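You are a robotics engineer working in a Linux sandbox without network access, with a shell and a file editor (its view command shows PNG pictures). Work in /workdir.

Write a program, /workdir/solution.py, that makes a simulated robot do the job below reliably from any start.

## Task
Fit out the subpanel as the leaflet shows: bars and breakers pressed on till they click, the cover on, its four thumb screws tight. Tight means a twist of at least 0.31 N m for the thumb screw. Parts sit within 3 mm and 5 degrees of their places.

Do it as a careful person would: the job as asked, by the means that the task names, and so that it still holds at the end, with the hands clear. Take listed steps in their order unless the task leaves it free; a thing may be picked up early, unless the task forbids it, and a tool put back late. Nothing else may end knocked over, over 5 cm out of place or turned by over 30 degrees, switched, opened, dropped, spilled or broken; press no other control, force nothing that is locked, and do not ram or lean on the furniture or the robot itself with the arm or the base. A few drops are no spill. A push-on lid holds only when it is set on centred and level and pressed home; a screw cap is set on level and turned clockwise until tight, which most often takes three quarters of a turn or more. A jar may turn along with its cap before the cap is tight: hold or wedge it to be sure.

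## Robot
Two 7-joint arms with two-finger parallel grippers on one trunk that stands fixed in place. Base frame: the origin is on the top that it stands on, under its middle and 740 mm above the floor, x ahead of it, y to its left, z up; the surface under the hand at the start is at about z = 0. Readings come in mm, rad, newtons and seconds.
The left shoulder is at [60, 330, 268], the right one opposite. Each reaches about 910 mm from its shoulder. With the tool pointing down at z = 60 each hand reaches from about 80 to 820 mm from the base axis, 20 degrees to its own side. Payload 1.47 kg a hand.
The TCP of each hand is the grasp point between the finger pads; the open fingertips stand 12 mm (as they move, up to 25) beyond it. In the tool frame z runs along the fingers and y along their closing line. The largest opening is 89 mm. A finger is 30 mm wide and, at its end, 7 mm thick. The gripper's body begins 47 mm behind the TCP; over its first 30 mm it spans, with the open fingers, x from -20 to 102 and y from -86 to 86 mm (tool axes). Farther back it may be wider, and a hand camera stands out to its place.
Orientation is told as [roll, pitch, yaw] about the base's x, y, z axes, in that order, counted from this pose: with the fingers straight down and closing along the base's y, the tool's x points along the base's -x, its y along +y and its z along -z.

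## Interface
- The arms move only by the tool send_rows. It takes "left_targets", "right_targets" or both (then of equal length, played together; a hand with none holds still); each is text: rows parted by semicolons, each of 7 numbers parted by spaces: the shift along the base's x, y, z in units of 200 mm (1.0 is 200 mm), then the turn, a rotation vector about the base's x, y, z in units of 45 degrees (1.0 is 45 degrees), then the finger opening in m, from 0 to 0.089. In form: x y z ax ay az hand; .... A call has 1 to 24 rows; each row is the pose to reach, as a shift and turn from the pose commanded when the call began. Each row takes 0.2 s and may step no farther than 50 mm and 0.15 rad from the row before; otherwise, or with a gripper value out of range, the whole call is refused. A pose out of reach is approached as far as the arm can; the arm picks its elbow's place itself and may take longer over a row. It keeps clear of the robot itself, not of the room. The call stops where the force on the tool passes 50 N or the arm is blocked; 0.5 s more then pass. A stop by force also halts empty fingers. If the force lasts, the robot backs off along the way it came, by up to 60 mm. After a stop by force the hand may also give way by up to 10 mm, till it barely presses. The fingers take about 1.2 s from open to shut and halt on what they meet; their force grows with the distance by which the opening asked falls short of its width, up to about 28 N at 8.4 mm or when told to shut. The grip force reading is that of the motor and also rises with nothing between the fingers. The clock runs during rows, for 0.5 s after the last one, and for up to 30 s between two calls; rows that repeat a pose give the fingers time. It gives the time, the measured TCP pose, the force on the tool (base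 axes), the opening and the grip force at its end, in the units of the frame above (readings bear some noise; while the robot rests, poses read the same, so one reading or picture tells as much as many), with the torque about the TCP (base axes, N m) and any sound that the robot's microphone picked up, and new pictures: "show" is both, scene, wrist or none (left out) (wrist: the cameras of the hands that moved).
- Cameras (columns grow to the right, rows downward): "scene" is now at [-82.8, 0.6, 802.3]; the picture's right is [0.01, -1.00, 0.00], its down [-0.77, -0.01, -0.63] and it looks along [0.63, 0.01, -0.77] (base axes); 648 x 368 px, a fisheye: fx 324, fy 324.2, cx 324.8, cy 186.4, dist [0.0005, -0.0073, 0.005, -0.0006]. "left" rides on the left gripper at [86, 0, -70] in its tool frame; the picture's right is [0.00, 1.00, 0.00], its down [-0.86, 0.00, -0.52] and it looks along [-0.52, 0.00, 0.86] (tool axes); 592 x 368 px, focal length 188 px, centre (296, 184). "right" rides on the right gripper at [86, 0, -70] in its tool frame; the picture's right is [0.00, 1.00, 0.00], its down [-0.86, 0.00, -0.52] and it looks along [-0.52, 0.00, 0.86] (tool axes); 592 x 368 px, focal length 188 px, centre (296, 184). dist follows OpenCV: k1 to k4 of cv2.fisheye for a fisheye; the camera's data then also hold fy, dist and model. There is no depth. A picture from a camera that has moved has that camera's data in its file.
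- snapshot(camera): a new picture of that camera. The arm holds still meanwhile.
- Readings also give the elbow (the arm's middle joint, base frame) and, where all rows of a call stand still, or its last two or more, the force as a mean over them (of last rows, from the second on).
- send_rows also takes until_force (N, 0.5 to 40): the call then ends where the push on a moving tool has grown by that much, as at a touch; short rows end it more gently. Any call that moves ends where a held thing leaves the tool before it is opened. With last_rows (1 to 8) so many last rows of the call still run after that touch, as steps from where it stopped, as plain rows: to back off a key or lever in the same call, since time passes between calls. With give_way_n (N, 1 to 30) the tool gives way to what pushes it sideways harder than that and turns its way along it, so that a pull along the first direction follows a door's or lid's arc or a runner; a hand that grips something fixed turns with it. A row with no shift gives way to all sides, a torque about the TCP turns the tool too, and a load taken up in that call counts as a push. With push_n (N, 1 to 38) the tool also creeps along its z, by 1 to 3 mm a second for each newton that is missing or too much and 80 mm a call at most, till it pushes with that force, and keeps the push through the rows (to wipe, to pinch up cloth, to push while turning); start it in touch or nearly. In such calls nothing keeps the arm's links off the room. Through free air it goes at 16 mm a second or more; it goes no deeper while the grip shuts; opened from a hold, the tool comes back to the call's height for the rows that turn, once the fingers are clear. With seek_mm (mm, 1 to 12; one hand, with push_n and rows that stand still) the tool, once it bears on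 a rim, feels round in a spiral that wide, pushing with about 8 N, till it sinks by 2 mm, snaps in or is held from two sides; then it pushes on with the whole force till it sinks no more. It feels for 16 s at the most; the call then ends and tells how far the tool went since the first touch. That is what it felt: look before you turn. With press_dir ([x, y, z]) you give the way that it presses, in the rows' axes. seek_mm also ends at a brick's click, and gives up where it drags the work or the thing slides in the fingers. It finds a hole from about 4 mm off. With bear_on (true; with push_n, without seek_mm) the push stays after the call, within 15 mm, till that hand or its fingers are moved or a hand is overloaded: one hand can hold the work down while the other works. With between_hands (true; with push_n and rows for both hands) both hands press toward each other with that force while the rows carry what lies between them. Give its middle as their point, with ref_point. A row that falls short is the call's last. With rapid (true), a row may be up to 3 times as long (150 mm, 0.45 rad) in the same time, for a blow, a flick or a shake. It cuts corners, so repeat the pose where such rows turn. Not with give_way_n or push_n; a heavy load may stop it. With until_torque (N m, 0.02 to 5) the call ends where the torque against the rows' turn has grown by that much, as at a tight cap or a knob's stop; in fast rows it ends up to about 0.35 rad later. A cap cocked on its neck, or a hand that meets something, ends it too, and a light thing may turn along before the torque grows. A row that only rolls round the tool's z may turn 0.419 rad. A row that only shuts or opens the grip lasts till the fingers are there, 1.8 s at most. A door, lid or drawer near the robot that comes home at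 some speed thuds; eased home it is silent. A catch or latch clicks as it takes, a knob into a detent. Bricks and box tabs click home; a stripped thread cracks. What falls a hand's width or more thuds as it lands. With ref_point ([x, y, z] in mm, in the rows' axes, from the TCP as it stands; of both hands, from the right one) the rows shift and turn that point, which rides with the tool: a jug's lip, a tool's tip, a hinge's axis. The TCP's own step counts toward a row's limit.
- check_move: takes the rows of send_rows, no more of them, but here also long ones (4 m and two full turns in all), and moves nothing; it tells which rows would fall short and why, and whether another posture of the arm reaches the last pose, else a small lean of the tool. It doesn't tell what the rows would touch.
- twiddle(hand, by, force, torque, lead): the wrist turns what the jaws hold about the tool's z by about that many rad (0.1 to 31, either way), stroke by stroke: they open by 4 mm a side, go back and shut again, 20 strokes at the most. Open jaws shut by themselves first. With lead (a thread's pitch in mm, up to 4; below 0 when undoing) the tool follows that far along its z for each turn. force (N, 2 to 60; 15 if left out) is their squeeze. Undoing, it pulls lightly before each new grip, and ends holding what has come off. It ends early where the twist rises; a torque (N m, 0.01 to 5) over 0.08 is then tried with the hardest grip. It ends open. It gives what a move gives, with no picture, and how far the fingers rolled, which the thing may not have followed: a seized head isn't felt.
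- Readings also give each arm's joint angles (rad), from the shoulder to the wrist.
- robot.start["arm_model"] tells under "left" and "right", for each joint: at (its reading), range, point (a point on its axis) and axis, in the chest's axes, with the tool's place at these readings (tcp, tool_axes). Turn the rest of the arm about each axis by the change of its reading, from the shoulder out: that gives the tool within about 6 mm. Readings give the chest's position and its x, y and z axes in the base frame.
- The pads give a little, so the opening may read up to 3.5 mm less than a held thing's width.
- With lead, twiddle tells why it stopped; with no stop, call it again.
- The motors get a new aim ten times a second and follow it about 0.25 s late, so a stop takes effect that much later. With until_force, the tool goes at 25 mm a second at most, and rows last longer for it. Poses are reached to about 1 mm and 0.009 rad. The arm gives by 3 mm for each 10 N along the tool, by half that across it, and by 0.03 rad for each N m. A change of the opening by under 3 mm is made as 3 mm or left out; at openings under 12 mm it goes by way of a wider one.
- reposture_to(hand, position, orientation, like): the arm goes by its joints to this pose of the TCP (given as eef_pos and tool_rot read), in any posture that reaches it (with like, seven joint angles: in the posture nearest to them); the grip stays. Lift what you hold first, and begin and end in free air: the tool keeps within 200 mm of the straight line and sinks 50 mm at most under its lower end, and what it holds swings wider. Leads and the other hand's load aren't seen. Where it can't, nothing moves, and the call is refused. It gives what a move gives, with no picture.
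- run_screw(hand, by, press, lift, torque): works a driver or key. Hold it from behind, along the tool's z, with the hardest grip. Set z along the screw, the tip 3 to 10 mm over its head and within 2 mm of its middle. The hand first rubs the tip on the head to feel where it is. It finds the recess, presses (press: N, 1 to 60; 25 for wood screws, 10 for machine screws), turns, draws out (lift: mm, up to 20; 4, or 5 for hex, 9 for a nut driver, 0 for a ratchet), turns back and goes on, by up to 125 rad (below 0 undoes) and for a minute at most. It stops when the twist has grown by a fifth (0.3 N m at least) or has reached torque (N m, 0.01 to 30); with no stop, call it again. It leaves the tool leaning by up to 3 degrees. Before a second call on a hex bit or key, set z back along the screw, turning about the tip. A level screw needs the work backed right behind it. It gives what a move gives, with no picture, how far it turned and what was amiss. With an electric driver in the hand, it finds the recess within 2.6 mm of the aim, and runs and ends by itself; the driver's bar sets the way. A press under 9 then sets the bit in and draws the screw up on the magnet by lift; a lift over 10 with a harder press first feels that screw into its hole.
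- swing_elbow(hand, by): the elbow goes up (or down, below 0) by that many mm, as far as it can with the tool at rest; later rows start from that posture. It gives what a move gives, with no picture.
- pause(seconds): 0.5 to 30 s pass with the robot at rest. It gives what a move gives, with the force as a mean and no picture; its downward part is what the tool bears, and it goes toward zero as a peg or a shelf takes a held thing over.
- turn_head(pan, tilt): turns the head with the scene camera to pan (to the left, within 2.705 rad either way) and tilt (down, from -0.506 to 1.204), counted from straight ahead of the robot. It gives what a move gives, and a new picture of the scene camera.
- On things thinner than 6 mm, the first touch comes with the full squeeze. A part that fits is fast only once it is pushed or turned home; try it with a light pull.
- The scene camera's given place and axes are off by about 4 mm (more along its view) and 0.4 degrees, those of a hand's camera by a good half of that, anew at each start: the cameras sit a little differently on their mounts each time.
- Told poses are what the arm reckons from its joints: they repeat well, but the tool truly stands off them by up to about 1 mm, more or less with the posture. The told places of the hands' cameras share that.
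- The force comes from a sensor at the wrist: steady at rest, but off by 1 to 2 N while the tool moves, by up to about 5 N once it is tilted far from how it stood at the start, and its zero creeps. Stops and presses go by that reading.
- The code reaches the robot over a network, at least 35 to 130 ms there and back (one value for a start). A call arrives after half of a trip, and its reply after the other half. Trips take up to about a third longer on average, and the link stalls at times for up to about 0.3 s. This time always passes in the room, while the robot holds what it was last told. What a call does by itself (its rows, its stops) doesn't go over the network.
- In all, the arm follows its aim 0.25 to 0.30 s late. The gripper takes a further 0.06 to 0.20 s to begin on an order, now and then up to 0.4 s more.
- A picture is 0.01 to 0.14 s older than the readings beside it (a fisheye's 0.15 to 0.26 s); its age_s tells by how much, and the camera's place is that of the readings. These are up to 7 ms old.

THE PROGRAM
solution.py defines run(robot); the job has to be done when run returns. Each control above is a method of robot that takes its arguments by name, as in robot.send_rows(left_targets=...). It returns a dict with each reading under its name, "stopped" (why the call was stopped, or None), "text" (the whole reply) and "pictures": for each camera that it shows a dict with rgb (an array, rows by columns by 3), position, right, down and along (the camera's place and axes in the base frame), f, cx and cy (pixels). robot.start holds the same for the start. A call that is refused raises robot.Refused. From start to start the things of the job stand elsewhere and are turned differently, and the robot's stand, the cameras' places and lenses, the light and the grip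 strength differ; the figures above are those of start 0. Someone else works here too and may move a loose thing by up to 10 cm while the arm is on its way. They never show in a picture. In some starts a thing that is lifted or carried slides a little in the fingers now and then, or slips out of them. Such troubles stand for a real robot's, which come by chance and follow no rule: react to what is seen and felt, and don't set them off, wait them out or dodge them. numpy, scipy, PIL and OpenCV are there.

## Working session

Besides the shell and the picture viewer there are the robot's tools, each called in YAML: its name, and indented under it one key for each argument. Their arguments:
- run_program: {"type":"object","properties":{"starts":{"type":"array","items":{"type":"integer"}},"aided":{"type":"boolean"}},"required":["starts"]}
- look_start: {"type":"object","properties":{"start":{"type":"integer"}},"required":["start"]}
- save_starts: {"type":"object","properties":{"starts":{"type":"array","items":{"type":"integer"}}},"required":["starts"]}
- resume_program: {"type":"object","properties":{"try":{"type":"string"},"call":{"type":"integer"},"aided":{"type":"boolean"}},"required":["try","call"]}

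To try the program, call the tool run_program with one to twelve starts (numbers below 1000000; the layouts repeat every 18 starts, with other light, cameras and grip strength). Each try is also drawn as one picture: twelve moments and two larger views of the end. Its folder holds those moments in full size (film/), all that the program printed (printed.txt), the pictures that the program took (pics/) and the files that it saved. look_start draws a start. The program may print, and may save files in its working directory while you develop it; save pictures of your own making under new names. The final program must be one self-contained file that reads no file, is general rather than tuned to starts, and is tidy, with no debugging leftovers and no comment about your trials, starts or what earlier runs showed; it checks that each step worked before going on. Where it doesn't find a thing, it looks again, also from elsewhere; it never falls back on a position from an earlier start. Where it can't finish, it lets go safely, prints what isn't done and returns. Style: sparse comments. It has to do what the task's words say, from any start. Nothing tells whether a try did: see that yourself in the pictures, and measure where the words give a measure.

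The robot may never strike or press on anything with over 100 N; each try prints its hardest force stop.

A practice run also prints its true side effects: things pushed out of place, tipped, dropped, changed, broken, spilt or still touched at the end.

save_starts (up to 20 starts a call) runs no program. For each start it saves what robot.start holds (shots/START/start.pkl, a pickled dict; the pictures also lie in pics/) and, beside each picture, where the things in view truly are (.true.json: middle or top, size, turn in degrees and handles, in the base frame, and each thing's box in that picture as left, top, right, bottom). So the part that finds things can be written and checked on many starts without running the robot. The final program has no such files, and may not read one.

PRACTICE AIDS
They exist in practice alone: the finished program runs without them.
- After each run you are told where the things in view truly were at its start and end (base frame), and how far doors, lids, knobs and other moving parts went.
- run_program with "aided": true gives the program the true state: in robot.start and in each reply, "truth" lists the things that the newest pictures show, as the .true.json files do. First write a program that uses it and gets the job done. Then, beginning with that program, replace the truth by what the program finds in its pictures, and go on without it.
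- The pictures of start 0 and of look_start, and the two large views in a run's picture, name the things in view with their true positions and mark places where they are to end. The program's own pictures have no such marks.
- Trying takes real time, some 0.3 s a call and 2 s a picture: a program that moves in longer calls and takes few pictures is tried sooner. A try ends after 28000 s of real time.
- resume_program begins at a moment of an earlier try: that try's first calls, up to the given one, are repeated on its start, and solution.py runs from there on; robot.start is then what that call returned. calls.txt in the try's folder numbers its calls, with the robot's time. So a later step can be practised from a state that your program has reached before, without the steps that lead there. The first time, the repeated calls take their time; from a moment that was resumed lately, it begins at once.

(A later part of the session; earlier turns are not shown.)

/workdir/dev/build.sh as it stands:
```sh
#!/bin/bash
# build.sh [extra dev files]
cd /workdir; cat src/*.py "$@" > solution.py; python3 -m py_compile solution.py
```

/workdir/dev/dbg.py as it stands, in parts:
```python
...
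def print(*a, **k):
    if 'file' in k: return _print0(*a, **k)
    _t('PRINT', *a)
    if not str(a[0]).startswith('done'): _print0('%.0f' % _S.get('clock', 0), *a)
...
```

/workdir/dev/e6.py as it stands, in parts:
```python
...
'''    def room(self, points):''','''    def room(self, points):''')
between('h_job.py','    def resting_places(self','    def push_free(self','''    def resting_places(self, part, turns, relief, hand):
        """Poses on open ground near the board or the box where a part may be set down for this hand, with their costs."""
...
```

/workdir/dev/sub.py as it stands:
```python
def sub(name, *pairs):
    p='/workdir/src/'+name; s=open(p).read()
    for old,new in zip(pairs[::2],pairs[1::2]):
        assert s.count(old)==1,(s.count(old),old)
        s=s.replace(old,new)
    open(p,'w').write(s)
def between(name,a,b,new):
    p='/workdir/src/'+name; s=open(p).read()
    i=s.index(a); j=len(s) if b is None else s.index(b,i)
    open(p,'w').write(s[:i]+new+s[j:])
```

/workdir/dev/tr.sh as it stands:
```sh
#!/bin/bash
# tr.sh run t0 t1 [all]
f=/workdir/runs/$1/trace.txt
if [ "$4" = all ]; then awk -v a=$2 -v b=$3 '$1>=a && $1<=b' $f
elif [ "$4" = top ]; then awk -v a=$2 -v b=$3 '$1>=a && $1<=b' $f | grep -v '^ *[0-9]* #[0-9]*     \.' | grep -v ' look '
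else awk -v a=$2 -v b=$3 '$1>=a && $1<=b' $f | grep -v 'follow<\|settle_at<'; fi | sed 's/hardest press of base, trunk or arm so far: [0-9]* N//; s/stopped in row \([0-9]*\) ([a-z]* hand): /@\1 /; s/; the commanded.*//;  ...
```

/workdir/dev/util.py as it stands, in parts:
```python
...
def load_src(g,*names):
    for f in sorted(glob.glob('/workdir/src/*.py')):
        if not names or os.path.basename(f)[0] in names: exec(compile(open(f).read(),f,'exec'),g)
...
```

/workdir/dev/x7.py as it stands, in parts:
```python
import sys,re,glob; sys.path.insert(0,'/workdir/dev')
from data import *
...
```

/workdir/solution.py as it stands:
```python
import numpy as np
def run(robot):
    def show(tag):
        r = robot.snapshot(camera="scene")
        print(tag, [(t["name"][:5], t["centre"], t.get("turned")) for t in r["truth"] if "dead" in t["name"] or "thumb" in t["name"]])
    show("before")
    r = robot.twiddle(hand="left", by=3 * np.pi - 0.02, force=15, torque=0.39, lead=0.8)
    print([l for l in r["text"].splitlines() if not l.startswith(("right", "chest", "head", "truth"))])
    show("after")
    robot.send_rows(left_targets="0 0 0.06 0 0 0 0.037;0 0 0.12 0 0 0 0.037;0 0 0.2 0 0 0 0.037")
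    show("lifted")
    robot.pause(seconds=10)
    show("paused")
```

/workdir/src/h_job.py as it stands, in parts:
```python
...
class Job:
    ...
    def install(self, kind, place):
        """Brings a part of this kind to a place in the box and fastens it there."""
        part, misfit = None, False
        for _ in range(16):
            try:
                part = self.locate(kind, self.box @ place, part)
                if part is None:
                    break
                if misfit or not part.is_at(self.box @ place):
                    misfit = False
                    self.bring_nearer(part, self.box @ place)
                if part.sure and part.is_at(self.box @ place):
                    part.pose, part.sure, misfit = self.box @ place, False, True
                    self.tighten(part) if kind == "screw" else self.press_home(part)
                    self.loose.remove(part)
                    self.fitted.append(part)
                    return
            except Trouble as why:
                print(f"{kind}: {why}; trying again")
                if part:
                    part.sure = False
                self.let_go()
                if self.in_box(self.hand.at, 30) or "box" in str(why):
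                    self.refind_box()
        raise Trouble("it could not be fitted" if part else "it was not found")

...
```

```bash
cd /workdir && mv src/e_find.py src/g_find.py && mv src/f_hand.py src/e_hand.py && mv src/g_plan.py src/f_plan.py && ls src && cat > /tmp/e.py <<'EOF'
import sys; sys.path.insert(0,'/workdir/dev')
from sub import *
sub('h_job.py','''    except Trouble as why:
        print(f"{steps[0][0]}: {why}")''','''    except Exception as why:
        print(f"{steps[0][0]}: {why}")''')
import glob,re
for f in sorted(glob.glob('/workdir/src/*.py')):
    s=open(f).read(); s=re.sub(r'\n{4,}','\n\n\n',s).strip('\n')+'\n'
    open(f,'w').write(s if 'a_geom' in f else '\n\n'+s)
EOF
python3 /tmp/e.py; dev/build.sh; python3 - <<'EOF'
import ast,re,collections
src=open('/workdir/solution.py').read(); t=ast.parse(src)
words=collections.Counter(re.findall(r'\w+',src))
defs=set()
for n in ast.walk(t):
    if isinstance(n,(ast.FunctionDef,ast.ClassDef)): defs.add(n.name)
    if isinstance(n,ast.Name) and isinstance(n.ctx,ast.Store): defs.add(n.id)
    if isinstance(n,ast.Attribute) and isinstance(n.ctx,ast.Store): defs.add(n.attr)
    if isinstance(n,ast.alias): defs.add(n.asname or n.name)
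print('once:',[d for d in defs if words[d]<2])
for n in ast.walk(t):
    if isinstance(n,ast.FunctionDef):
        loads={m.id for m in ast.walk(n) if isinstance(m,ast.Name) and isinstance(m.ctx,ast.Load)}
        stores={m.id for m in ast.walk(n) if isinstance(m,ast.Name) and isinstance(m.ctx,ast.Store)}|{a.arg for a in n.args.args}
        if stores-loads-{'_','self'}: print(n.name,stores-loads-{'_','self'})
L=src.splitlines(); print(len(L),'lines; >140:',[i+1 for i,l in enumerate(L) if len(l)>140])
print('\n'.join(l.strip() for l in L if '#' in l and '-----' not in l))
EOF
grep -l "crack" runs/0[23]*/trace.txt | head; grep -h "heard" runs/029*/trace.txt runs/030*/trace.txt | sed 's/.*heard: //; s/ J .*//; s/ stopped.*//; s/ the left.*//; s/ the right.*//' | sort | uniq -c
```

```text
a_geom.py
b_shape.py
c_models.py
d_view.py
e_hand.py
f_plan.py
g_find.py
h_job.py
once: ['run']
2087 lines; >140: [478, 1029, 1426, 1529, 1736, 2014]
# The leaflet's steps 3 to 5: colour and slot number (the double breaker spans slots 1 and 2).
CLEAR = 104.0  # everything on the table stays under this height
# Rolling the upper arm turns the shoulder's housing away from the leaflet's stand.
# The elbow has strayed, and the tool swings out while it comes back.
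# A bar's sides mirror what it lies on, so only its upper face tells.
# In deep shadow everything is black, but the mat keeps its tint.
# Between two neighbours the fingers cannot follow a breaker all the way: it slides down the last bit.
# A bar that was turned over on the way is looked at again: it would fit its posts upside down too.
      9 pop
      1 pop, pop
      1 pop, pop, pop, pop, pop
    261 snap
      1 snap, snap, snap
      2 thud
      1 thud, thud
```

```bash
cd /workdir && dev/build.sh dev/dbg.py
```

```text
(no output)
```

run_program:
  starts: [130,140,145,146,147,150,153,156,157,159,160,161]
  aided: true

```text
start 130: the program ran to its end; ended at 1531 s after 615 calls; force stops 0; side effects: none; picture: runs/033_start130/film.png
truly, at the start (base frame, mm): dead front cover middle [465.0, -386.0, 38.0], turned -175.0 degrees; double breaker middle [403.0, 393.0, 51.0], turned 90.0 degrees; plug-on breaker middle [518.0, 197.0, 51.0], turned 90.0 degrees; plug-on breaker middle [518.0, 413.0, 51.0], turned 90.0 degrees; plug-on breaker middle [403.0, 197.0, 51.0], turned 90.0 degrees; plug-on breaker middle [518.0, 251.0, 51.0], turned 90.0 degrees; plug-on breaker middle [403.0, 260.0, 51.0], turned 90.0 degrees; plug-on breaker middle [518.0, 359.0, 51.0], turned 90.0 degrees; plug-on breaker middle [518.0, 305.0, 51.0], turned 90.0 degrees; plug-on breaker middle [403.0, 323.0, 51.0], turned 90.0 degrees; neutral bar middle [654.0, 430.0, 24.0], turned -102.0 degrees; ground bar middle [655.0, 241.0, 24.0], turned 90.0 degrees; thumb screw middle [598.0, 159.0, 12.0], turned 180.0 degrees; thumb screw middle [603.0, 275.0, 21.0], turned 90.0 degrees; thumb screw middle [689.0, 313.0, 14.0], turned -11.0 degrees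; thumb screw middle [603.0, 395.0, 21.0], turned 90.0 degrees
truly, at the end (base frame, mm): dead front cover middle [497.0, -20.0, 74.0], turned -90.0 degrees; double breaker middle [498.0, -121.0, 47.0], turned 90.0 degrees; plug-on breaker middle [497.0, -83.0, 47.0], turned 90.0 degrees; plug-on breaker middle [497.0, -58.0, 47.0], turned 90.0 degrees; plug-on breaker middle [497.0, -32.0, 47.0], turned 90.0 degrees; plug-on breaker middle [497.0, -7.0, 47.0], turned 90.0 degrees; plug-on breaker middle [497.0, 19.0, 47.0], turned 90.0 degrees; plug-on breaker middle [497.0, 95.0, 47.0], turned 90.0 degrees; plug-on breaker middle [497.0, 69.0, 47.0], turned 90.0 degrees; plug-on breaker middle [497.0, 44.0, 47.0], turned 90.0 degrees; thumb screw middle [581.0, -167.0, 62.0], turned 51.0 degrees; thumb screw middle [415.0, -168.0, 62.0], turned -88.0 degrees; thumb screw middle [580.0, 129.0, 62.0], turned -103.0 degrees; thumb screw middle [414.0, 128.0, 62.0], turned -91.0 degrees; cover rest middle [485.0, -338.0, 10.0], turned 97.0 degrees; breaker board middle [513.0, 305.0, 9.0], turned 90.0 degrees
end 1531.0 calls 615 pics 89 cpu 102

start 140: the program ran to its end; ended at 1581 s after 660 calls; force stops 0; side effects: none; picture: runs/033_start140/film.png
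truly, at the start (base frame, mm): dead front cover middle [429.0, -469.0, 38.0], turned 17.0 degrees; double breaker middle [403.0, 343.0, 51.0], turned 90.0 degrees; plug-on breaker middle [518.0, 147.0, 51.0], turned 90.0 degrees; plug-on breaker middle [518.0, 363.0, 51.0], turned 90.0 degrees; plug-on breaker middle [403.0, 147.0, 51.0], turned 90.0 degrees; plug-on breaker middle [518.0, 201.0, 51.0], turned 90.0 degrees; plug-on breaker middle [403.0, 210.0, 51.0], turned 90.0 degrees; plug-on breaker middle [518.0, 309.0, 51.0], turned 90.0 degrees; plug-on breaker middle [518.0, 255.0, 51.0], turned 90.0 degrees; plug-on breaker middle [403.0, 273.0, 51.0], turned 90.0 degrees; neutral bar middle [709.0, 373.0, 6.0], turned -95.0 degrees; ground bar middle [642.0, 265.0, 24.0], turned -82.0 degrees; thumb screw middle [603.0, 165.0, 21.0], turned 90.0 degrees; thumb screw middle [603.0, 225.0, 21.0], turned 90.0 degrees; thumb screw middle [603.0, 285.0, 21.0], turned 90.0 degrees; thumb screw middle [599.0, 396.0, 14.0], turned -161.0 degrees
truly, at the end (base frame, mm): dead front cover middle [499.0, -69.0, 74.0], turned 90.0 degrees; double breaker middle [498.0, -171.0, 47.0], turned 90.0 degrees; plug-on breaker middle [498.0, -133.0, 47.0], turned 90.0 degrees; plug-on breaker middle [498.0, -108.0, 47.0], turned 90.0 degrees; plug-on breaker middle [498.0, -82.0, 47.0], turned 90.0 degrees; plug-on breaker middle [498.0, -57.0, 47.0], turned 90.0 degrees; plug-on breaker middle [498.0, -32.0, 47.0], turned 90.0 degrees; plug-on breaker middle [498.0, 45.0, 47.0], turned 90.0 degrees; plug-on breaker middle [498.0, 19.0, 47.0], turned 90.0 degrees; plug-on breaker middle [498.0, -6.0, 47.0], turned 90.0 degrees; thumb screw middle [581.0, -218.0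, 62.0], turned -78.0 degrees; thumb screw middle [415.0, -218.0, 62.0], turned 91.0 degrees; thumb screw middle [581.0, 78.0, 62.0], turned -78.0 degrees; thumb screw middle [415.0, 78.0, 62.0], turned 96.0 degrees; cover rest middle [455.0, -402.0, 10.0], turned 90.0 degrees; breaker board middle [513.0, 255.0, 9.0], turned 90.0 degrees
end 1580.8 calls 660 pics 91 cpu 82

start 145: the program ran to its end; ended at 1640 s after 680 calls; force stops 0; side effects: none; picture: runs/033_start145/film.png
truly, at the start (base frame, mm): dead front cover middle [412.0, -548.0, 37.0], turned -66.0 degrees; double breaker middle [404.0, 284.0, 51.0], turned 93.0 degrees; plug-on breaker middle [529.0, 94.0, 51.0], turned 93.0 degrees; plug-on breaker middle [518.0, 309.0, 51.0], turned 93.0 degrees; plug-on breaker middle [414.0, 88.0, 51.0], turned 93.0 degrees; plug-on breaker middle [526.0, 148.0, 51.0], turned 93.0 degrees; plug-on breaker middle [411.0, 151.0, 51.0], turned 93.0 degrees; plug-on breaker middle [521.0, 256.0, 51.0], turned 93.0 degrees; plug-on breaker middle [523.0, 202.0, 51.0], turned 93.0 degrees; plug-on breaker middle [408.0, 214.0, 51.0], turned 93.0 degrees; neutral bar middle [650.0, 313.0, 24.0], turned -70.0 degrees; ground bar middle [673.0, 131.0, 24.0], turned 63.0 degrees; thumb screw middle [613.0, 116.0, 21.0], turned 93.0 degrees; thumb screw middle [595.0, 403.0, 14.0], turned -77.0 degrees; thumb screw middle [607.0, 236.0, 21.0], turned 93.0 degrees; thumb screw middle [604.0, 296.0, 21.0], turned 93.0 degrees
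truly, at the end (base frame, mm): dead front cover middle [498.0, -120.0, 74.0], turned -90.0 degrees; double breaker middle [497.0, -221.0, 47.0], turned 90.0 degrees; plug-on breaker middle [497.0, -183.0, 47.0], turned 90.0 degrees; plug-on breaker middle [497.0, -158.0, 47.0], turned 90.0 degrees; plug-on breaker middle [498.0, -132.0, 47.0], turned 90.0 degrees; plug-on breaker middle [498.0, -107.0, 47.0], turned 90.0 degrees; plug-on breaker middle [498.0, -82.0, 47.0], turned 90.0 degrees; plug-on breaker middle [498.0, -5.0, 47.0], turned 90.0 degrees; plug-on breaker middle [498.0, -31.0, 47.0], turned 90.0 degrees; plug-on breaker middle [498.0, -56.0, 47.0], turned 90.0 degrees; thumb screw middle [580.0, -268.0, 62.0], turned -81.0 degrees; thumb screw middle [416.0, 29.0, 62.0], turned 28.0 degrees; thumb screw middle [414.0, -267.0, 62.0], turned -66.0 degrees; thumb screw middle [581.0, 28.0, 62.0], turned -87.0 degrees; cover rest middle [419.0, -452.0, 10.0], turned 85.0 degrees; breaker board middle [518.0, 201.0, 9.0], turned 93.0 degrees
end 1639.5 calls 680 pics 98 cpu 114

start 146: the program ran to its end; ended at 1657 s after 706 calls; force stops 0; side effects: none; picture: runs/033_start146/film.png
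truly, at the start (base frame, mm): dead front cover middle [465.0, -549.0, 38.0], turned -137.0 degrees; double breaker middle [403.0, 281.0, 51.0], turned 97.0 degrees; plug-on breaker middle [540.0, 100.0, 51.0], turned 97.0 degrees; plug-on breaker middle [515.0, 315.0, 51.0], turned 97.0 degrees; plug-on breaker middle [426.0, 87.0, 51.0], turned 97.0 degrees; plug-on breaker middle [534.0, 154.0, 51.0], turned 97.0 degrees; plug-on breaker middle [419.0, 149.0, 51.0], turned 97.0 degrees; plug-on breaker middle [521.0, 261.0, 51.0], turned 97.0 degrees; plug-on breaker middle [528.0, 208.0, 51.0], turned 97.0 degrees; plug-on breaker middle [411.0, 212.0, 51.0], turned 97.0 degrees; neutral bar middle [700.0, 361.0, 6.0], turned 122.0 degrees; ground bar middle [695.0, 91.0, 20.0], turned -33.0 degrees; thumb screw middle [623.0, 128.0, 21.0], turned 97.0 degrees; thumb screw middle [608.0, 247.0, 21.0], turned 97.0 degrees; thumb screw middle [601.0, 307.0, 21.0], turned 97.0 degrees; breaker board middle [523.0, 207.0, 9.0], turned 97.0 degrees
truly, at the end (base frame, mm): dead front cover middle [496.0, -117.0, 74.0], turned -89.0 degrees; double breaker middle [496.0, -220.0, 47.0], turned 91.0 degrees; plug-on breaker middle [495.0, -131.0, 47.0], turned 91.0 degrees; plug-on breaker middle [496.0, -156.0, 47.0], turned 91.0 degrees; plug-on breaker middle [496.0, -182.0, 47.0], turned 91.0 degrees; plug-on breaker middle [495.0, -105.0, 47.0], turned 91.0 degrees; plug-on breaker middle [495.0, -80.0, 47.0], turned 91.0 degrees; plug-on breaker middle [494.0, -4.0, 47.0], turned 91.0 degrees; plug-on breaker middle [494.0, -29.0, 47.0], turned 91.0 degrees; plug-on breaker middle [495.0, -55.0, 47.0], turned 91.0 degrees; thumb screw middle [580.0, -265.0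, 62.0], turned -73.0 degrees; thumb screw middle [414.0, -267.0, 62.0], turned 177.0 degrees; thumb screw middle [577.0, 31.0, 62.0], turned 94.0 degrees; thumb screw middle [411.0, 29.0, 62.0], turned -82.0 degrees; cover rest middle [456.0, -470.0, 10.0], turned 102.0 degrees; breaker board middle [522.0, 207.0, 9.0], turned 97.0 degrees
352 green: it is not where it was; trying again
893 screw: it is not where it was; trying again
end 1656.7 calls 706 pics 106 cpu 68

start 147: the program ran to its end; ended at 1433 s after 580 calls; force stops 0; side effects: none; picture: runs/033_start147/film.png
truly, at the start (base frame, mm): dead front cover middle [483.0, -446.0, 38.0], turned 32.0 degrees; double breaker middle [406.0, 381.0, 51.0], turned 92.0 degrees; plug-on breaker middle [528.0, 189.0, 51.0], turned 92.0 degrees; plug-on breaker middle [521.0, 405.0, 51.0], turned 92.0 degrees; plug-on breaker middle [413.0, 185.0, 51.0], turned 92.0 degrees; plug-on breaker middle [526.0, 243.0, 51.0], turned 92.0 degrees; plug-on breaker middle [411.0, 248.0, 51.0], turned 92.0 degrees; plug-on breaker middle [522.0, 351.0, 51.0], turned 92.0 degrees; plug-on breaker middle [524.0, 297.0, 51.0], turned 92.0 degrees; plug-on breaker middle [409.0, 311.0, 51.0], turned 92.0 degrees; neutral bar middle [676.0, 424.0, 24.0], turned -105.0 degrees; ground bar middle [673.0, 198.0, 24.0], turned 127.0 degrees; thumb screw middle [612.0, 210.0, 21.0], turned 92.0 degrees; thumb screw middle [610.0, 270.0, 21.0], turned 92.0 degrees; thumb screw middle [608.0, 330.0, 21.0], turned 92.0 degrees; thumb screw middle [595.0, 447.0, 14.0], turned 113.0 degrees
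truly, at the end (base frame, mm): dead front cover middle [499.0, -19.0, 74.0], turned 90.0 degrees; double breaker middle [498.0, -121.0, 47.0], turned 90.0 degrees; plug-on breaker middle [498.0, -83.0, 47.0], turned 90.0 degrees; plug-on breaker middle [498.0, -58.0, 47.0], turned 90.0 degrees; plug-on breaker middle [498.0, -32.0, 47.0], turned 90.0 degrees; plug-on breaker middle [498.0, -7.0, 47.0], turned 90.0 degrees; plug-on breaker middle [498.0, 18.0, 47.0], turned 90.0 degrees; plug-on breaker middle [498.0, 95.0, 47.0], turned 90.0 degrees; plug-on breaker middle [498.0, 69.0, 47.0], turned 90.0 degrees; plug-on breaker middle [498.0, 44.0, 47.0], turned 90.0 degrees; thumb screw middle [580.0, -168.0, 62.0], turned -76.0 degrees; thumb screw middle [414.0, -167.0, 62.0], turned -88.0 degrees; thumb screw middle [581.0, 128.0, 62.0], turned -75.0 degrees; thumb screw middle [415.0, 129.0, 62.0], turned -69.0 degrees; cover rest middle [483.0, -362.0, 10.0], turned 88.0 degrees; breaker board middle [519.0, 297.0, 9.0], turned 92.0 degrees
end 1433.0 calls 580 pics 79 cpu 49

start 150: the program ran to its end; ended at 1524 s after 605 calls; force stops 0; side effects: none; picture: runs/033_start150/film.png
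truly, at the start (base frame, mm): dead front cover middle [442.0, -540.0, 33.0], turned 93.0 degrees; double breaker middle [371.0, 288.0, 51.0], turned 99.0 degrees; plug-on breaker middle [517.0, 113.0, 51.0], turned 99.0 degrees; plug-on breaker middle [482.0, 326.0, 51.0], turned 99.0 degrees; plug-on breaker middle [404.0, 95.0, 51.0], turned 99.0 degrees; plug-on breaker middle [508.0, 167.0, 51.0], turned 99.0 degrees; plug-on breaker middle [393.0, 157.0, 51.0], turned 99.0 degrees; plug-on breaker middle [490.0, 273.0, 51.0], turned 99.0 degrees; plug-on breaker middle [499.0, 220.0, 51.0], turned 99.0 degrees; plug-on breaker middle [383.0, 219.0, 51.0], turned 99.0 degrees; neutral bar middle [624.0, 305.0, 24.0], turned 99.0 degrees; ground bar middle [645.0, 179.0, 24.0], turned 99.0 degrees; thumb screw middle [598.0, 145.0, 21.0], turned 99.0 degrees; thumb screw middle [588.0, 204.0, 21.0], turned 99.0 degrees; thumb screw middle [578.0, 263.0, 21.0], turned 99.0 degrees; thumb screw middle [568.0, 323.0, 21.0], turned 99.0 degrees
truly, at the end (base frame, mm): dead front cover middle [496.0, -121.0, 74.0], turned 89.0 degrees; double breaker middle [494.0, -223.0, 47.0], turned 89.0 degrees; plug-on breaker middle [495.0, -134.0, 47.0], turned 89.0 degrees; plug-on breaker middle [495.0, -159.0, 47.0], turned 89.0 degrees; plug-on breaker middle [494.0, -185.0, 47.0], turned 89.0 degrees; plug-on breaker middle [495.0, -108.0, 47.0], turned 89.0 degrees; plug-on breaker middle [496.0, -83.0, 47.0], turned 89.0 degrees; plug-on breaker middle [497.0, -7.0, 47.0], turned 89.0 degrees; plug-on breaker middle [497.0, -32.0, 47.0], turned 89.0 degrees; plug-on breaker middle [496.0, -58.0, 47.0], turned 89.0 degrees; thumb screw middle [576.0, -270.0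, 62.0], turned -49.0 degrees; thumb screw middle [410.0, -268.0, 62.0], turned -167.0 degrees; thumb screw middle [581.0, 26.0, 62.0], turned -63.0 degrees; thumb screw middle [415.0, 28.0, 62.0], turned -80.0 degrees; cover rest middle [445.0, -441.0, 10.0], turned 90.0 degrees; breaker board middle [494.0, 219.0, 9.0], turned 99.0 degrees
end 1523.9 calls 605 pics 81 cpu 54

start 153: the program ran to its end; ended at 1772 s after 735 calls; force stops 0; side effects: none; picture: runs/033_start153/film.png
truly, at the start (base frame, mm): dead front cover middle [523.0, -439.0, 38.0], turned 17.0 degrees; double breaker middle [403.0, 393.0, 51.0], turned 90.0 degrees; plug-on breaker middle [518.0, 197.0, 51.0], turned 90.0 degrees; plug-on breaker middle [518.0, 413.0, 51.0], turned 90.0 degrees; plug-on breaker middle [403.0, 197.0, 51.0], turned 90.0 degrees; plug-on breaker middle [518.0, 251.0, 51.0], turned 90.0 degrees; plug-on breaker middle [403.0, 260.0, 51.0], turned 90.0 degrees; plug-on breaker middle [518.0, 359.0, 51.0], turned 90.0 degrees; plug-on breaker middle [518.0, 305.0, 51.0], turned 90.0 degrees; plug-on breaker middle [403.0, 323.0, 51.0], turned 90.0 degrees; neutral bar middle [655.0, 369.0, 24.0], turned 90.0 degrees; ground bar middle [655.0, 241.0, 24.0], turned 90.0 degrees; thumb screw middle [603.0, 215.0, 21.0], turned 90.0 degrees; thumb screw middle [603.0, 275.0, 21.0], turned 90.0 degrees; thumb screw middle [674.0, 495.0, 14.0], turned -76.0 degrees; thumb screw middle [603.0, 395.0, 21.0], turned 90.0 degrees
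truly, at the end (base frame, mm): dead front cover middle [496.0, -21.0, 74.0], turned 90.0 degrees; double breaker middle [497.0, -122.0, 47.0], turned 90.0 degrees; plug-on breaker middle [497.0, -84.0, 47.0], turned 90.0 degrees; plug-on breaker middle [497.0, -58.0, 47.0], turned 90.0 degrees; plug-on breaker middle [497.0, -33.0, 47.0], turned 90.0 degrees; plug-on breaker middle [497.0, -7.0, 47.0], turned 90.0 degrees; plug-on breaker middle [497.0, 18.0, 47.0], turned 90.0 degrees; plug-on breaker middle [497.0, 94.0, 47.0], turned 90.0 degrees; plug-on breaker middle [497.0, 69.0, 47.0], turned 90.0 degrees; plug-on breaker middle [497.0, 43.0, 47.0], turned 90.0 degrees; thumb screw middle [579.0, -168.0, 62.0], turned 73.0 degrees; thumb screw middle [413.0, -168.0, 62.0], turned 63.0 degrees; thumb screw middle [414.0, 128.0, 62.0], turned -7.0 degrees; thumb screw middle [580.0, 128.0, 62.0], turned 65.0 degrees; cover rest middle [532.0, -361.0, 10.0], turned 88.0 degrees; breaker board middle [513.0, 305.0, 9.0], turned 90.0 degrees
306 green: the fingers met something; trying again
end 1771.7 calls 735 pics 115 cpu 142

start 156: the program ran to its end; ended at 1736 s after 758 calls; force stops 0; side effects: none; picture: runs/033_start156/film.png
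truly, at the start (base frame, mm): dead front cover middle [518.0, -424.0, 37.0], turned -61.0 degrees; double breaker middle [394.0, 384.0, 51.0], turned 90.0 degrees; plug-on breaker middle [509.0, 188.0, 51.0], turned 90.0 degrees; plug-on breaker middle [509.0, 404.0, 51.0], turned 90.0 degrees; plug-on breaker middle [394.0, 188.0, 51.0], turned 90.0 degrees; plug-on breaker middle [509.0, 242.0, 51.0], turned 90.0 degrees; plug-on breaker middle [394.0, 251.0, 51.0], turned 90.0 degrees; plug-on breaker middle [509.0, 350.0, 51.0], turned 90.0 degrees; plug-on breaker middle [509.0, 296.0, 51.0], turned 90.0 degrees; plug-on breaker middle [394.0, 314.0, 51.0], turned 90.0 degrees; neutral bar middle [658.0, 388.0, 24.0], turned 86.0 degrees; ground bar middle [650.0, 161.0, 22.0], turned 81.0 degrees; thumb screw middle [594.0, 206.0, 21.0], turned 90.0 degrees; thumb screw middle [594.0, 266.0, 21.0], turned 90.0 degrees; thumb screw middle [594.0, 326.0, 21.0], turned 90.0 degrees; thumb screw middle [567.0, 502.0, 12.0], turned 138.0 degrees
truly, at the end (base frame, mm): dead front cover middle [498.0, -20.0, 74.0], turned -90.0 degrees; double breaker middle [497.0, -122.0, 47.0], turned 90.0 degrees; plug-on breaker middle [497.0, -83.0, 47.0], turned 90.0 degrees; plug-on breaker middle [497.0, -58.0, 47.0], turned 90.0 degrees; plug-on breaker middle [497.0, -33.0, 47.0], turned 90.0 degrees; plug-on breaker middle [498.0, -7.0, 47.0], turned 90.0 degrees; plug-on breaker middle [498.0, 18.0, 47.0], turned 90.0 degrees; plug-on breaker middle [498.0, 94.0, 47.0], turned 90.0 degrees; plug-on breaker middle [498.0, 69.0, 47.0], turned 90.0 degrees; plug-on breaker middle [498.0, 44.0, 47.0], turned 90.0 degrees; thumb screw middle [580.0, -168.0, 62.0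], turned 28.0 degrees; thumb screw middle [414.0, -168.0, 62.0], turned -85.0 degrees; thumb screw middle [581.0, 128.0, 62.0], turned -81.0 degrees; thumb screw middle [415.0, 128.0, 62.0], turned 2.0 degrees; cover rest middle [493.0, -346.0, 10.0], turned 105.0 degrees; breaker board middle [504.0, 296.0, 9.0], turned 90.0 degrees
190 copper: it does not go into its place; trying again
1331 screw: the left arm met something; trying again
1385 screw: it sticks where it is; trying again
end 1735.9 calls 758 pics 118 cpu 85

start 157: the program ran to its end; ended at 1407 s after 569 calls; force stops 0; side effects: none; picture: runs/033_start157/film.png
truly, at the start (base frame, mm): dead front cover middle [534.0, -291.0, 38.0], turned 42.0 degrees; double breaker middle [375.0, 486.0, 51.0], turned 100.0 degrees; plug-on breaker middle [523.0, 313.0, 51.0], turned 100.0 degrees; plug-on breaker middle [485.0, 526.0, 51.0], turned 100.0 degrees; plug-on breaker middle [410.0, 293.0, 51.0], turned 100.0 degrees; plug-on breaker middle [513.0, 366.0, 51.0], turned 100.0 degrees; plug-on breaker middle [399.0, 355.0, 51.0], turned 100.0 degrees; plug-on breaker middle [494.0, 472.0, 51.0], turned 100.0 degrees; plug-on breaker middle [504.0, 419.0, 51.0], turned 100.0 degrees; plug-on breaker middle [388.0, 417.0, 51.0], turned 100.0 degrees; neutral bar middle [622.0, 491.0, 24.0], turned -97.0 degrees; ground bar middle [665.0, 319.0, 24.0], turned 99.0 degrees; thumb screw middle [603.0, 346.0, 21.0], turned 100.0 degrees; thumb screw middle [593.0, 405.0, 21.0], turned 100.0 degrees; thumb screw middle [582.0, 464.0, 21.0], turned 100.0 degrees; thumb screw middle [572.0, 523.0, 21.0], turned 100.0 degrees
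truly, at the end (base frame, mm): dead front cover middle [498.0, 80.0, 74.0], turned 90.0 degrees; double breaker middle [498.0, -22.0, 47.0], turned 90.0 degrees; plug-on breaker middle [498.0, 67.0, 47.0], turned 90.0 degrees; plug-on breaker middle [498.0, 42.0, 47.0], turned 90.0 degrees; plug-on breaker middle [498.0, 17.0, 47.0], turned 90.0 degrees; plug-on breaker middle [498.0, 93.0, 47.0], turned 90.0 degrees; plug-on breaker middle [498.0, 118.0, 47.0], turned 90.0 degrees; plug-on breaker middle [498.0, 194.0, 47.0], turned 90.0 degrees; plug-on breaker middle [498.0, 169.0, 47.0], turned 90.0 degrees; plug-on breaker middle [498.0, 144.0, 47.0], turned 90.0 degrees; thumb screw middle [581.0, -68.0, 62.0], turned -68.0 degrees; thumb screw middle [415.0, -68.0, 62.0], turned -74.0 degrees; thumb screw middle [581.0, 228.0, 62.0], turned 80.0 degrees; thumb screw middle [415.0, 228.0, 62.0], turned -103.0 degrees; breaker board middle [499.0, 418.0, 9.0], turned 100.0 degrees; cover rest middle [522.0, -233.0, 10.0], turned 94.0 degrees
end 1407.0 calls 569 pics 77 cpu 48

start 159: the program ran to its end; ended at 1598 s after 686 calls; force stops 0; side effects: none; picture: runs/033_start159/film.png
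truly, at the start (base frame, mm): dead front cover middle [472.0, -466.0, 38.0], turned -174.0 degrees; double breaker middle [390.0, 285.0, 51.0], turned 89.0 degrees; plug-on breaker middle [500.0, 87.0, 51.0], turned 89.0 degrees; plug-on breaker middle [505.0, 303.0, 51.0], turned 89.0 degrees; plug-on breaker middle [385.0, 89.0, 51.0], turned 89.0 degrees; plug-on breaker middle [502.0, 141.0, 51.0], turned 89.0 degrees; plug-on breaker middle [387.0, 152.0, 51.0], turned 89.0 degrees; plug-on breaker middle [504.0, 249.0, 51.0], turned 89.0 degrees; plug-on breaker middle [503.0, 195.0, 51.0], turned 89.0 degrees; plug-on breaker middle [388.0, 215.0, 51.0], turned 89.0 degrees; neutral bar middle [650.0, 330.0, 21.0], turned -91.0 degrees; ground bar middle [654.0, 78.0, 24.0], turned 52.0 degrees; thumb screw middle [592.0, 375.0, 12.0], turned -2.0 degrees; thumb screw middle [452.0, 345.0, 14.0], turned 0.0 degrees; thumb screw middle [588.0, 223.0, 21.0], turned 89.0 degrees; thumb screw middle [590.0, 283.0, 21.0], turned 89.0 degrees
truly, at the end (base frame, mm): dead front cover middle [497.0, -120.0, 74.0], turned -90.0 degrees; double breaker middle [498.0, -221.0, 47.0], turned 90.0 degrees; plug-on breaker middle [498.0, -183.0, 47.0], turned 90.0 degrees; plug-on breaker middle [498.0, -158.0, 47.0], turned 90.0 degrees; plug-on breaker middle [498.0, -133.0, 47.0], turned 90.0 degrees; plug-on breaker middle [498.0, -107.0, 47.0], turned 90.0 degrees; plug-on breaker middle [498.0, -82.0, 47.0], turned 90.0 degrees; plug-on breaker middle [498.0, -6.0, 47.0], turned 90.0 degrees; plug-on breaker middle [498.0, -31.0, 47.0], turned 90.0 degrees; plug-on breaker middle [498.0, -56.0, 47.0], turned 90.0 degrees; thumb screw middle [414.0, 28.0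, 62.0], turned 30.0 degrees; thumb screw middle [580.0, 28.0, 62.0], turned -171.0 degrees; thumb screw middle [581.0, -268.0, 62.0], turned -86.0 degrees; thumb screw middle [415.0, -268.0, 62.0], turned -61.0 degrees; cover rest middle [472.0, -466.0, 10.0], turned 96.0 degrees; breaker board middle [498.0, 195.0, 9.0], turned 89.0 degrees
140 silver: it does not go into its place; trying again
end 1598.0 calls 686 pics 91 cpu 66

start 160: the program ran to its end; ended at 1931 s after 789 calls; force stops 0; side effects: none; picture: runs/033_start160/film.png
truly, at the start (base frame, mm): dead front cover middle [501.0, -557.0, 37.0], turned -108.0 degrees; double breaker middle [424.0, 292.0, 51.0], turned 87.0 degrees; plug-on breaker middle [529.0, 91.0, 51.0], turned 87.0 degrees; plug-on breaker middle [540.0, 306.0, 51.0], turned 87.0 degrees; plug-on breaker middle [414.0, 96.0, 51.0], turned 87.0 degrees; plug-on breaker middle [532.0, 144.0, 51.0], turned 87.0 degrees; plug-on breaker middle [418.0, 159.0, 51.0], turned 87.0 degrees; plug-on breaker middle [537.0, 252.0, 51.0], turned 87.0 degrees; plug-on breaker middle [535.0, 198.0, 51.0], turned 87.0 degrees; plug-on breaker middle [421.0, 222.0, 51.0], turned 87.0 degrees; neutral bar middle [704.0, 185.0, 6.0], turned 93.0 degrees; ground bar middle [652.0, 60.0, 23.0], turned -95.0 degrees; thumb screw middle [615.0, 104.0, 21.0], turned 87.0 degrees; thumb screw middle [618.0, 164.0, 21.0], turned 87.0 degrees; thumb screw middle [621.0, 224.0, 21.0], turned 87.0 degrees; thumb screw middle [624.0, 372.0, 12.0], turned -15.0 degrees
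truly, at the end (base frame, mm): dead front cover middle [495.0, -121.0, 74.0], turned -91.0 degrees; double breaker middle [493.0, -222.0, 47.0], turned 89.0 degrees; plug-on breaker middle [494.0, -184.0, 47.0], turned 89.0 degrees; plug-on breaker middle [494.0, -159.0, 47.0], turned 89.0 degrees; plug-on breaker middle [495.0, -134.0, 47.0], turned 89.0 degrees; plug-on breaker middle [495.0, -108.0, 47.0], turned 89.0 degrees; plug-on breaker middle [496.0, -83.0, 47.0], turned 89.0 degrees; plug-on breaker middle [497.0, -7.0, 47.0], turned 89.0 degrees; plug-on breaker middle [497.0, -32.0, 47.0], turned 89.0 degrees; plug-on breaker middle [496.0, -57.0, 47.0], turned 89.0 degrees; thumb screw middle [576.0, -270.0, 62.0], turned -72.0 degrees; thumb screw middle [410.0, -267.0, 62.0], turned -11.0 degrees; thumb screw middle [581.0, 26.0, 62.0], turned 46.0 degrees; thumb screw middle [415.0, 29.0, 62.0], turned -89.0 degrees; cover rest middle [505.0, -458.0, 10.0], turned 106.0 degrees; breaker board middle [495.0, 196.0, 9.0], turned 92.0 degrees
178 silver: the fingers met something; trying again
1189 screw: the fingers met something; trying again
1224 screw: it sticks where it is; trying again
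end 1931.2 calls 789 pics 120 cpu 148

start 161: the program ran to its end; ended at 5272 s after 2194 calls; force stops 0; side effects: neutral bar on the floor; picture: runs/033_start161/film.png
truly, at the start (base frame, mm): dead front cover middle [396.0, -487.0, 38.0], turned 36.0 degrees; double breaker middle [402.0, 344.0, 51.0], turned 88.0 degrees; plug-on breaker middle [511.0, 145.0, 51.0], turned 88.0 degrees; plug-on breaker middle [517.0, 361.0, 51.0], turned 88.0 degrees; plug-on breaker middle [396.0, 148.0, 51.0], turned 88.0 degrees; plug-on breaker middle [513.0, 199.0, 51.0], turned 88.0 degrees; plug-on breaker middle [398.0, 211.0, 51.0], turned 88.0 degrees; plug-on breaker middle [516.0, 307.0, 51.0], turned 88.0 degrees; plug-on breaker middle [514.0, 253.0, 51.0], turned 88.0 degrees; plug-on breaker middle [400.0, 274.0, 51.0], turned 88.0 degrees; neutral bar middle [684.0, 349.0, 20.0], turned 55.0 degrees; ground bar middle [649.0, 185.0, 24.0], turned 88.0 degrees; thumb screw middle [597.0, 160.0, 21.0], turned 88.0 degrees; thumb screw middle [598.0, 220.0, 21.0], turned 88.0 degrees; thumb screw middle [600.0, 280.0, 21.0], turned 88.0 degrees; thumb screw middle [613.0, 441.0, 14.0], turned -101.0 degrees
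truly, at the end (base frame, mm): dead front cover middle [396.0, -487.0, 38.0], turned 36.0 degrees; double breaker middle [402.0, 344.0, 51.0], turned 88.0 degrees; plug-on breaker middle [511.0, 145.0, 51.0], turned 88.0 degrees; plug-on breaker middle [517.0, 361.0, 51.0], turned 88.0 degrees; plug-on breaker middle [396.0, 148.0, 51.0], turned 88.0 degrees; plug-on breaker middle [513.0, 199.0, 51.0], turned 88.0 degrees; plug-on breaker middle [398.0, 211.0, 51.0], turned 88.0 degrees; plug-on breaker middle [516.0, 307.0, 51.0], turned 88.0 degrees; plug-on breaker middle [514.0, 253.0, 51.0], turned 88.0 degrees; plug-on breaker middle [400.0, 274.0, 51.0], turned 88.0 degrees; ground bar middle [649.0, 185.0, 24.0], turned 88.0 degrees; thumb screw middle [597.0, 160.0, 21.0], turned 88.0 degrees; thumb screw middle [613.0, 441.0, 14.0], turned -101.0 degrees; cover rest middle [453.0, -403.0, 10.0], turned 83.0 degrees; breaker board middle [509.0, 253.0, 9.0], turned 88.0 degrees
88 silver: the fingers closed to 0.0 mm, not 12; trying again
1965 silver: there is no room to grasp it; trying again
2221 silver: there is no room to grasp it; trying again
2993 silver: there is no room to grasp it; trying again
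5269 silver bar: it was not found
5269 not done: silver bar, copper bar, white breaker in slot 7, white breaker in slot 4, green breaker in slot 1, red breaker in slot 3, red breaker in slot 5, red breaker in slot 9, blue breaker in slot 6, blue breaker in slot 8, blue breaker in slot 10, cover, thumb screw 1, thumb screw 2, thumb screw 3, thumb screw 4, all breakers latched
end 5271.6 calls 2159 pics 1032 cpu 1732
```

```bash
cd /workdir && ls runs | tail -15 && wc -l src/*.py solution.py && dev/tr.sh 033_start161 40 110 all | cut -c1-220 | head -80
```

```text
030_start142
031_start130
032_start130
033_start130
033_start140
033_start145
033_start146
033_start147
033_start150
033_start153
033_start156
033_start157
033_start159
033_start160
033_start161
   122 src/a_geom.py
   115 src/b_shape.py
   141 src/c_models.py
   205 src/d_view.py
   240 src/e_hand.py
   211 src/f_plan.py
   411 src/g_find.py
   642 src/h_job.py
  2188 solution.py
  4275 total
 42 #29  l swing<travel<view_from<prepare [560.1 260.5 330 ] ln [ 0 0] yaw -180 F [0 0 0.1] op 88.9 J [ 30 5 -23 94 2 81 6]
 42 #30 look 11 l view_from<prepare
 45 #31  l swing<travel<view_from<survey [448.8 251.6 199.6] ln [0 0] yaw -180 F [-0.5 0 0.2] op 88.9 J [ 31 -13 -19 134 -5 58 16]
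 45 #32 look 12 l view_from<survey<prepare
 46 #33  l swing<travel<view_from<survey [589 382.4 189.2] ln [0 0] yaw -180 F [0.3 0.2 0 ] op 88.9 J [ 14 15 -22 106 6 60 -10]
 46 #34 look 13 l view_from<survey<prepare
 48 #35  l swing<travel<view_from<survey [588.9 143.1 189.9] ln [0 0] yaw -180 F [-0.3 0.1 -0.2] op 88.9 J [ 37 20 -20 98 8 63 14]
 48 #36 look 14 l view_from<survey<prepare
 52 #37  l swing<travel<view_from<survey [618.4 192 189.7] ln [0 0] yaw 90 F [-0.1 0 -0.1] op 88.9 J [ 30 23 -19 94 8 64 -81]
 52 #38 look 15 l view_from<survey<prepare
 52 #38 found green 4 [('0.73', '[401.3 344.7 17.7] tilt 0 yaw -1.8')] cpu 1
 52 #38 found copper 4 [('0.87', '[649.5 185.1 17.7] tilt 0 yaw -1.7')] cpu 3
 52 #38 found silver 4 [('0.59', '[686.3 345.7 12.2] tilt 18 yaw -33.8')] cpu 4
 52 #38 SURVEY cpu 17 board [508.6 253.2 0 ] tilt 0 yaw -1.8
 52 #38 green [401.3 344.7 17.7] tilt 0 yaw -1.8
 52 #38 red [395.5 148.8 17.7] tilt 0 yaw -1.2
 52 #38 red [510.9 145.3 17.7] tilt 0 yaw -1.4
 52 #38 red [514.2 253.4 17.7] tilt 0 yaw -1.7
 52 #38 blue [512.6 199.3 17.7] tilt 0 yaw -1.7
 52 #38 blue [515.7 307 17.7] tilt 0 yaw -1.8
 52 #38 blue [399.2 275.1 17.7] tilt 0 yaw -1.7
 52 #38 white [397.4 211.9 17.7] tilt 0 yaw -1.8
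 52 #38 white [517.3 361.3 17.7] tilt 0 yaw -2.1
 52 #38 screw [598.1 220.9 6.7] tilt 0 yaw -1.2
 52 #38 screw [600.2 280.7 6.7] tilt 0 yaw -0.8
 52 #38 screw [613.4 440.5 28.2] tilt 180 yaw 179.9
 52 #38 screw [596.3 160.8 6.7] tilt 0 yaw 0.1
 52 #38 copper [649.5 185.1 17.7] tilt 0 yaw -1.7
 52 #38 silver [686.3 345.7 12.2] tilt 18 yaw -33.8
 52 #38 PRINT done: finding the box and the parts
 52 #38 INSTALL silver [-72 45 29.6]
 70 #39  l swing<travel<view_from<close_views [686.7 347.9 130.6] ln [0 0] yaw 90 F [-0.4 0 0.2] op 88.9 J [ 12 37 -19 83 13 62 -99]
 70 #40 look 16 l view_from<close_views<inspect<refind
 73 #41  l swing<travel<view_from<close_views [687.2 347.7 130.1] ln [0 0] yaw 180 F [-0.4 0 0.3] op 88.9 J [ 14 38 -21 83 15 62 -10]
 73 #42 look 17 l view_from<close_views<inspect<refind
 73 #42 found silver 2 [('0.61', '[688.7 346.9 23.3] tilt 30 yaw -32.8')] cpu 1
 73 #42 INSPECT silver [687 347.3 17.8] -> [688.7 346.9 23.3] tilt 30 yaw -32.8 cpu 1
 73 #42 PLAN silver [688.7 346.9 23.3] tilt 30 yaw -32.8 -> [426 -24.7 29.6] tilt 0 yaw 179.9 left cost 23 w 12 op 24 rel 17 g [ 0 -22.6 23.6] leans 5 30 cpu 1.0
 77 #43  l swing<travel<pick<bring_nearer [687 338.8 130.5] ln [3 4] yaw -123 F [-0.4 0 0.3] op 88.9 J [ 16 42 -23 76 12 70 50]
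 79 #44  l grip<travel<pick<bring_nearer [686.9 338.8 130.8] ln [3 4] yaw -123 F [-0.4 0.1 -0.2] op 24.1 J [ 16 42 -23 76 12 70 50]
 81 #45  l ease_to<travel<pick<bring_nearer [687 338.4 99.6] ln [3 4] yaw -123 F [-0.2 0.1 0.2] op 24.1 J [ 15 44 -22 78 13 66 50]
 81 #46 look 18 l pick<bring_nearer
 81 #46 fit pick d [-2.7 -0.2 0 ] turn [ 0 0 -1.5] m 0.44
 82 #47  l swing<pick<bring_nearer [683.9 338.5 96.8] ln [3 4] yaw -124 F [-0.3 0.3 0.4] op 24.1 J [ 16 43 -22 79 13 65 49]
 87 #48  l ease_to<pick<bring_nearer [683.6 339 55.1] ln [3 4] yaw -124 F [-0.5 0.4 0.3] op 24.1 J [ 15 46 -21 81 14 60 48]
 88 #49  l grip<pick<bring_nearer [683.5 339 55 ] ln [3 4] yaw -125 F [-0.5 0.2 0.1] op 0.0 J [ 15 46 -21 81 14 60 48]
 88 #49 PRINT silver: the fingers closed to 0.0 mm, not 12; trying again
 88 #49 LET GO
 90 #50  l rise<let_go [683.6 338.7 130.7] ln [3 4] yaw -125 F [-0.1 0.6 -0.3] op 0.0 heard: thud J [ 15 41 -22 77 12 69 49]
 91 #51  l swing<travel<view_from<close_views [687.3 348.7 130.2] ln [0 0] yaw -120 F [-0.5 0 0.3] op 0.0 J [ 14 38 -22 82 15 63 50]
 93 #52  l grip<travel<view_from<close_views [688.4 349 130 ] ln [0 0] yaw -120 F [-0.4 0 0.1] op 88.9 J [ 14 38 -22 82 15 63 50]
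 93 #53 look 19 l view_from<close_views<inspect<refind
 95 #54  l swing<travel<view_from<close_views [688.3 349.3 130.3] ln [ 0 0] yaw 150 F [-0.2 -0.1 0.3] op 88.9 J [ 12 37 -19 83 13 62 -39]
 95 #55 look 20 l view_from<close_views<inspect<refind
 95 #55 found silver 2 [] cpu 3
 103 #56  l swing<travel<view_from<close_views [688 349 130.2] ln [0 0] yaw -30 F [-0.2 -0.1 -0.2] op 88.9 J [ 15 38 -23 82 16 63 139]
 103 #57 look 21 l view_from<close_views<inspect<refind
 109 #58  l swing<travel<view_from<close_views [687.9 349 130.2] ln [0 0] yaw 60 F [-0.3 0.2 -0.3] op 88.9 J [ 13 38 -20 83 14 62 -129]
 109 #59 look 22 l view_from<close_views<inspect<refind
 109 #59 found silver 4 [] cpu 8
 109 #59 INSPECT silver [688 348.9 28.3] -> None cpu 11
```

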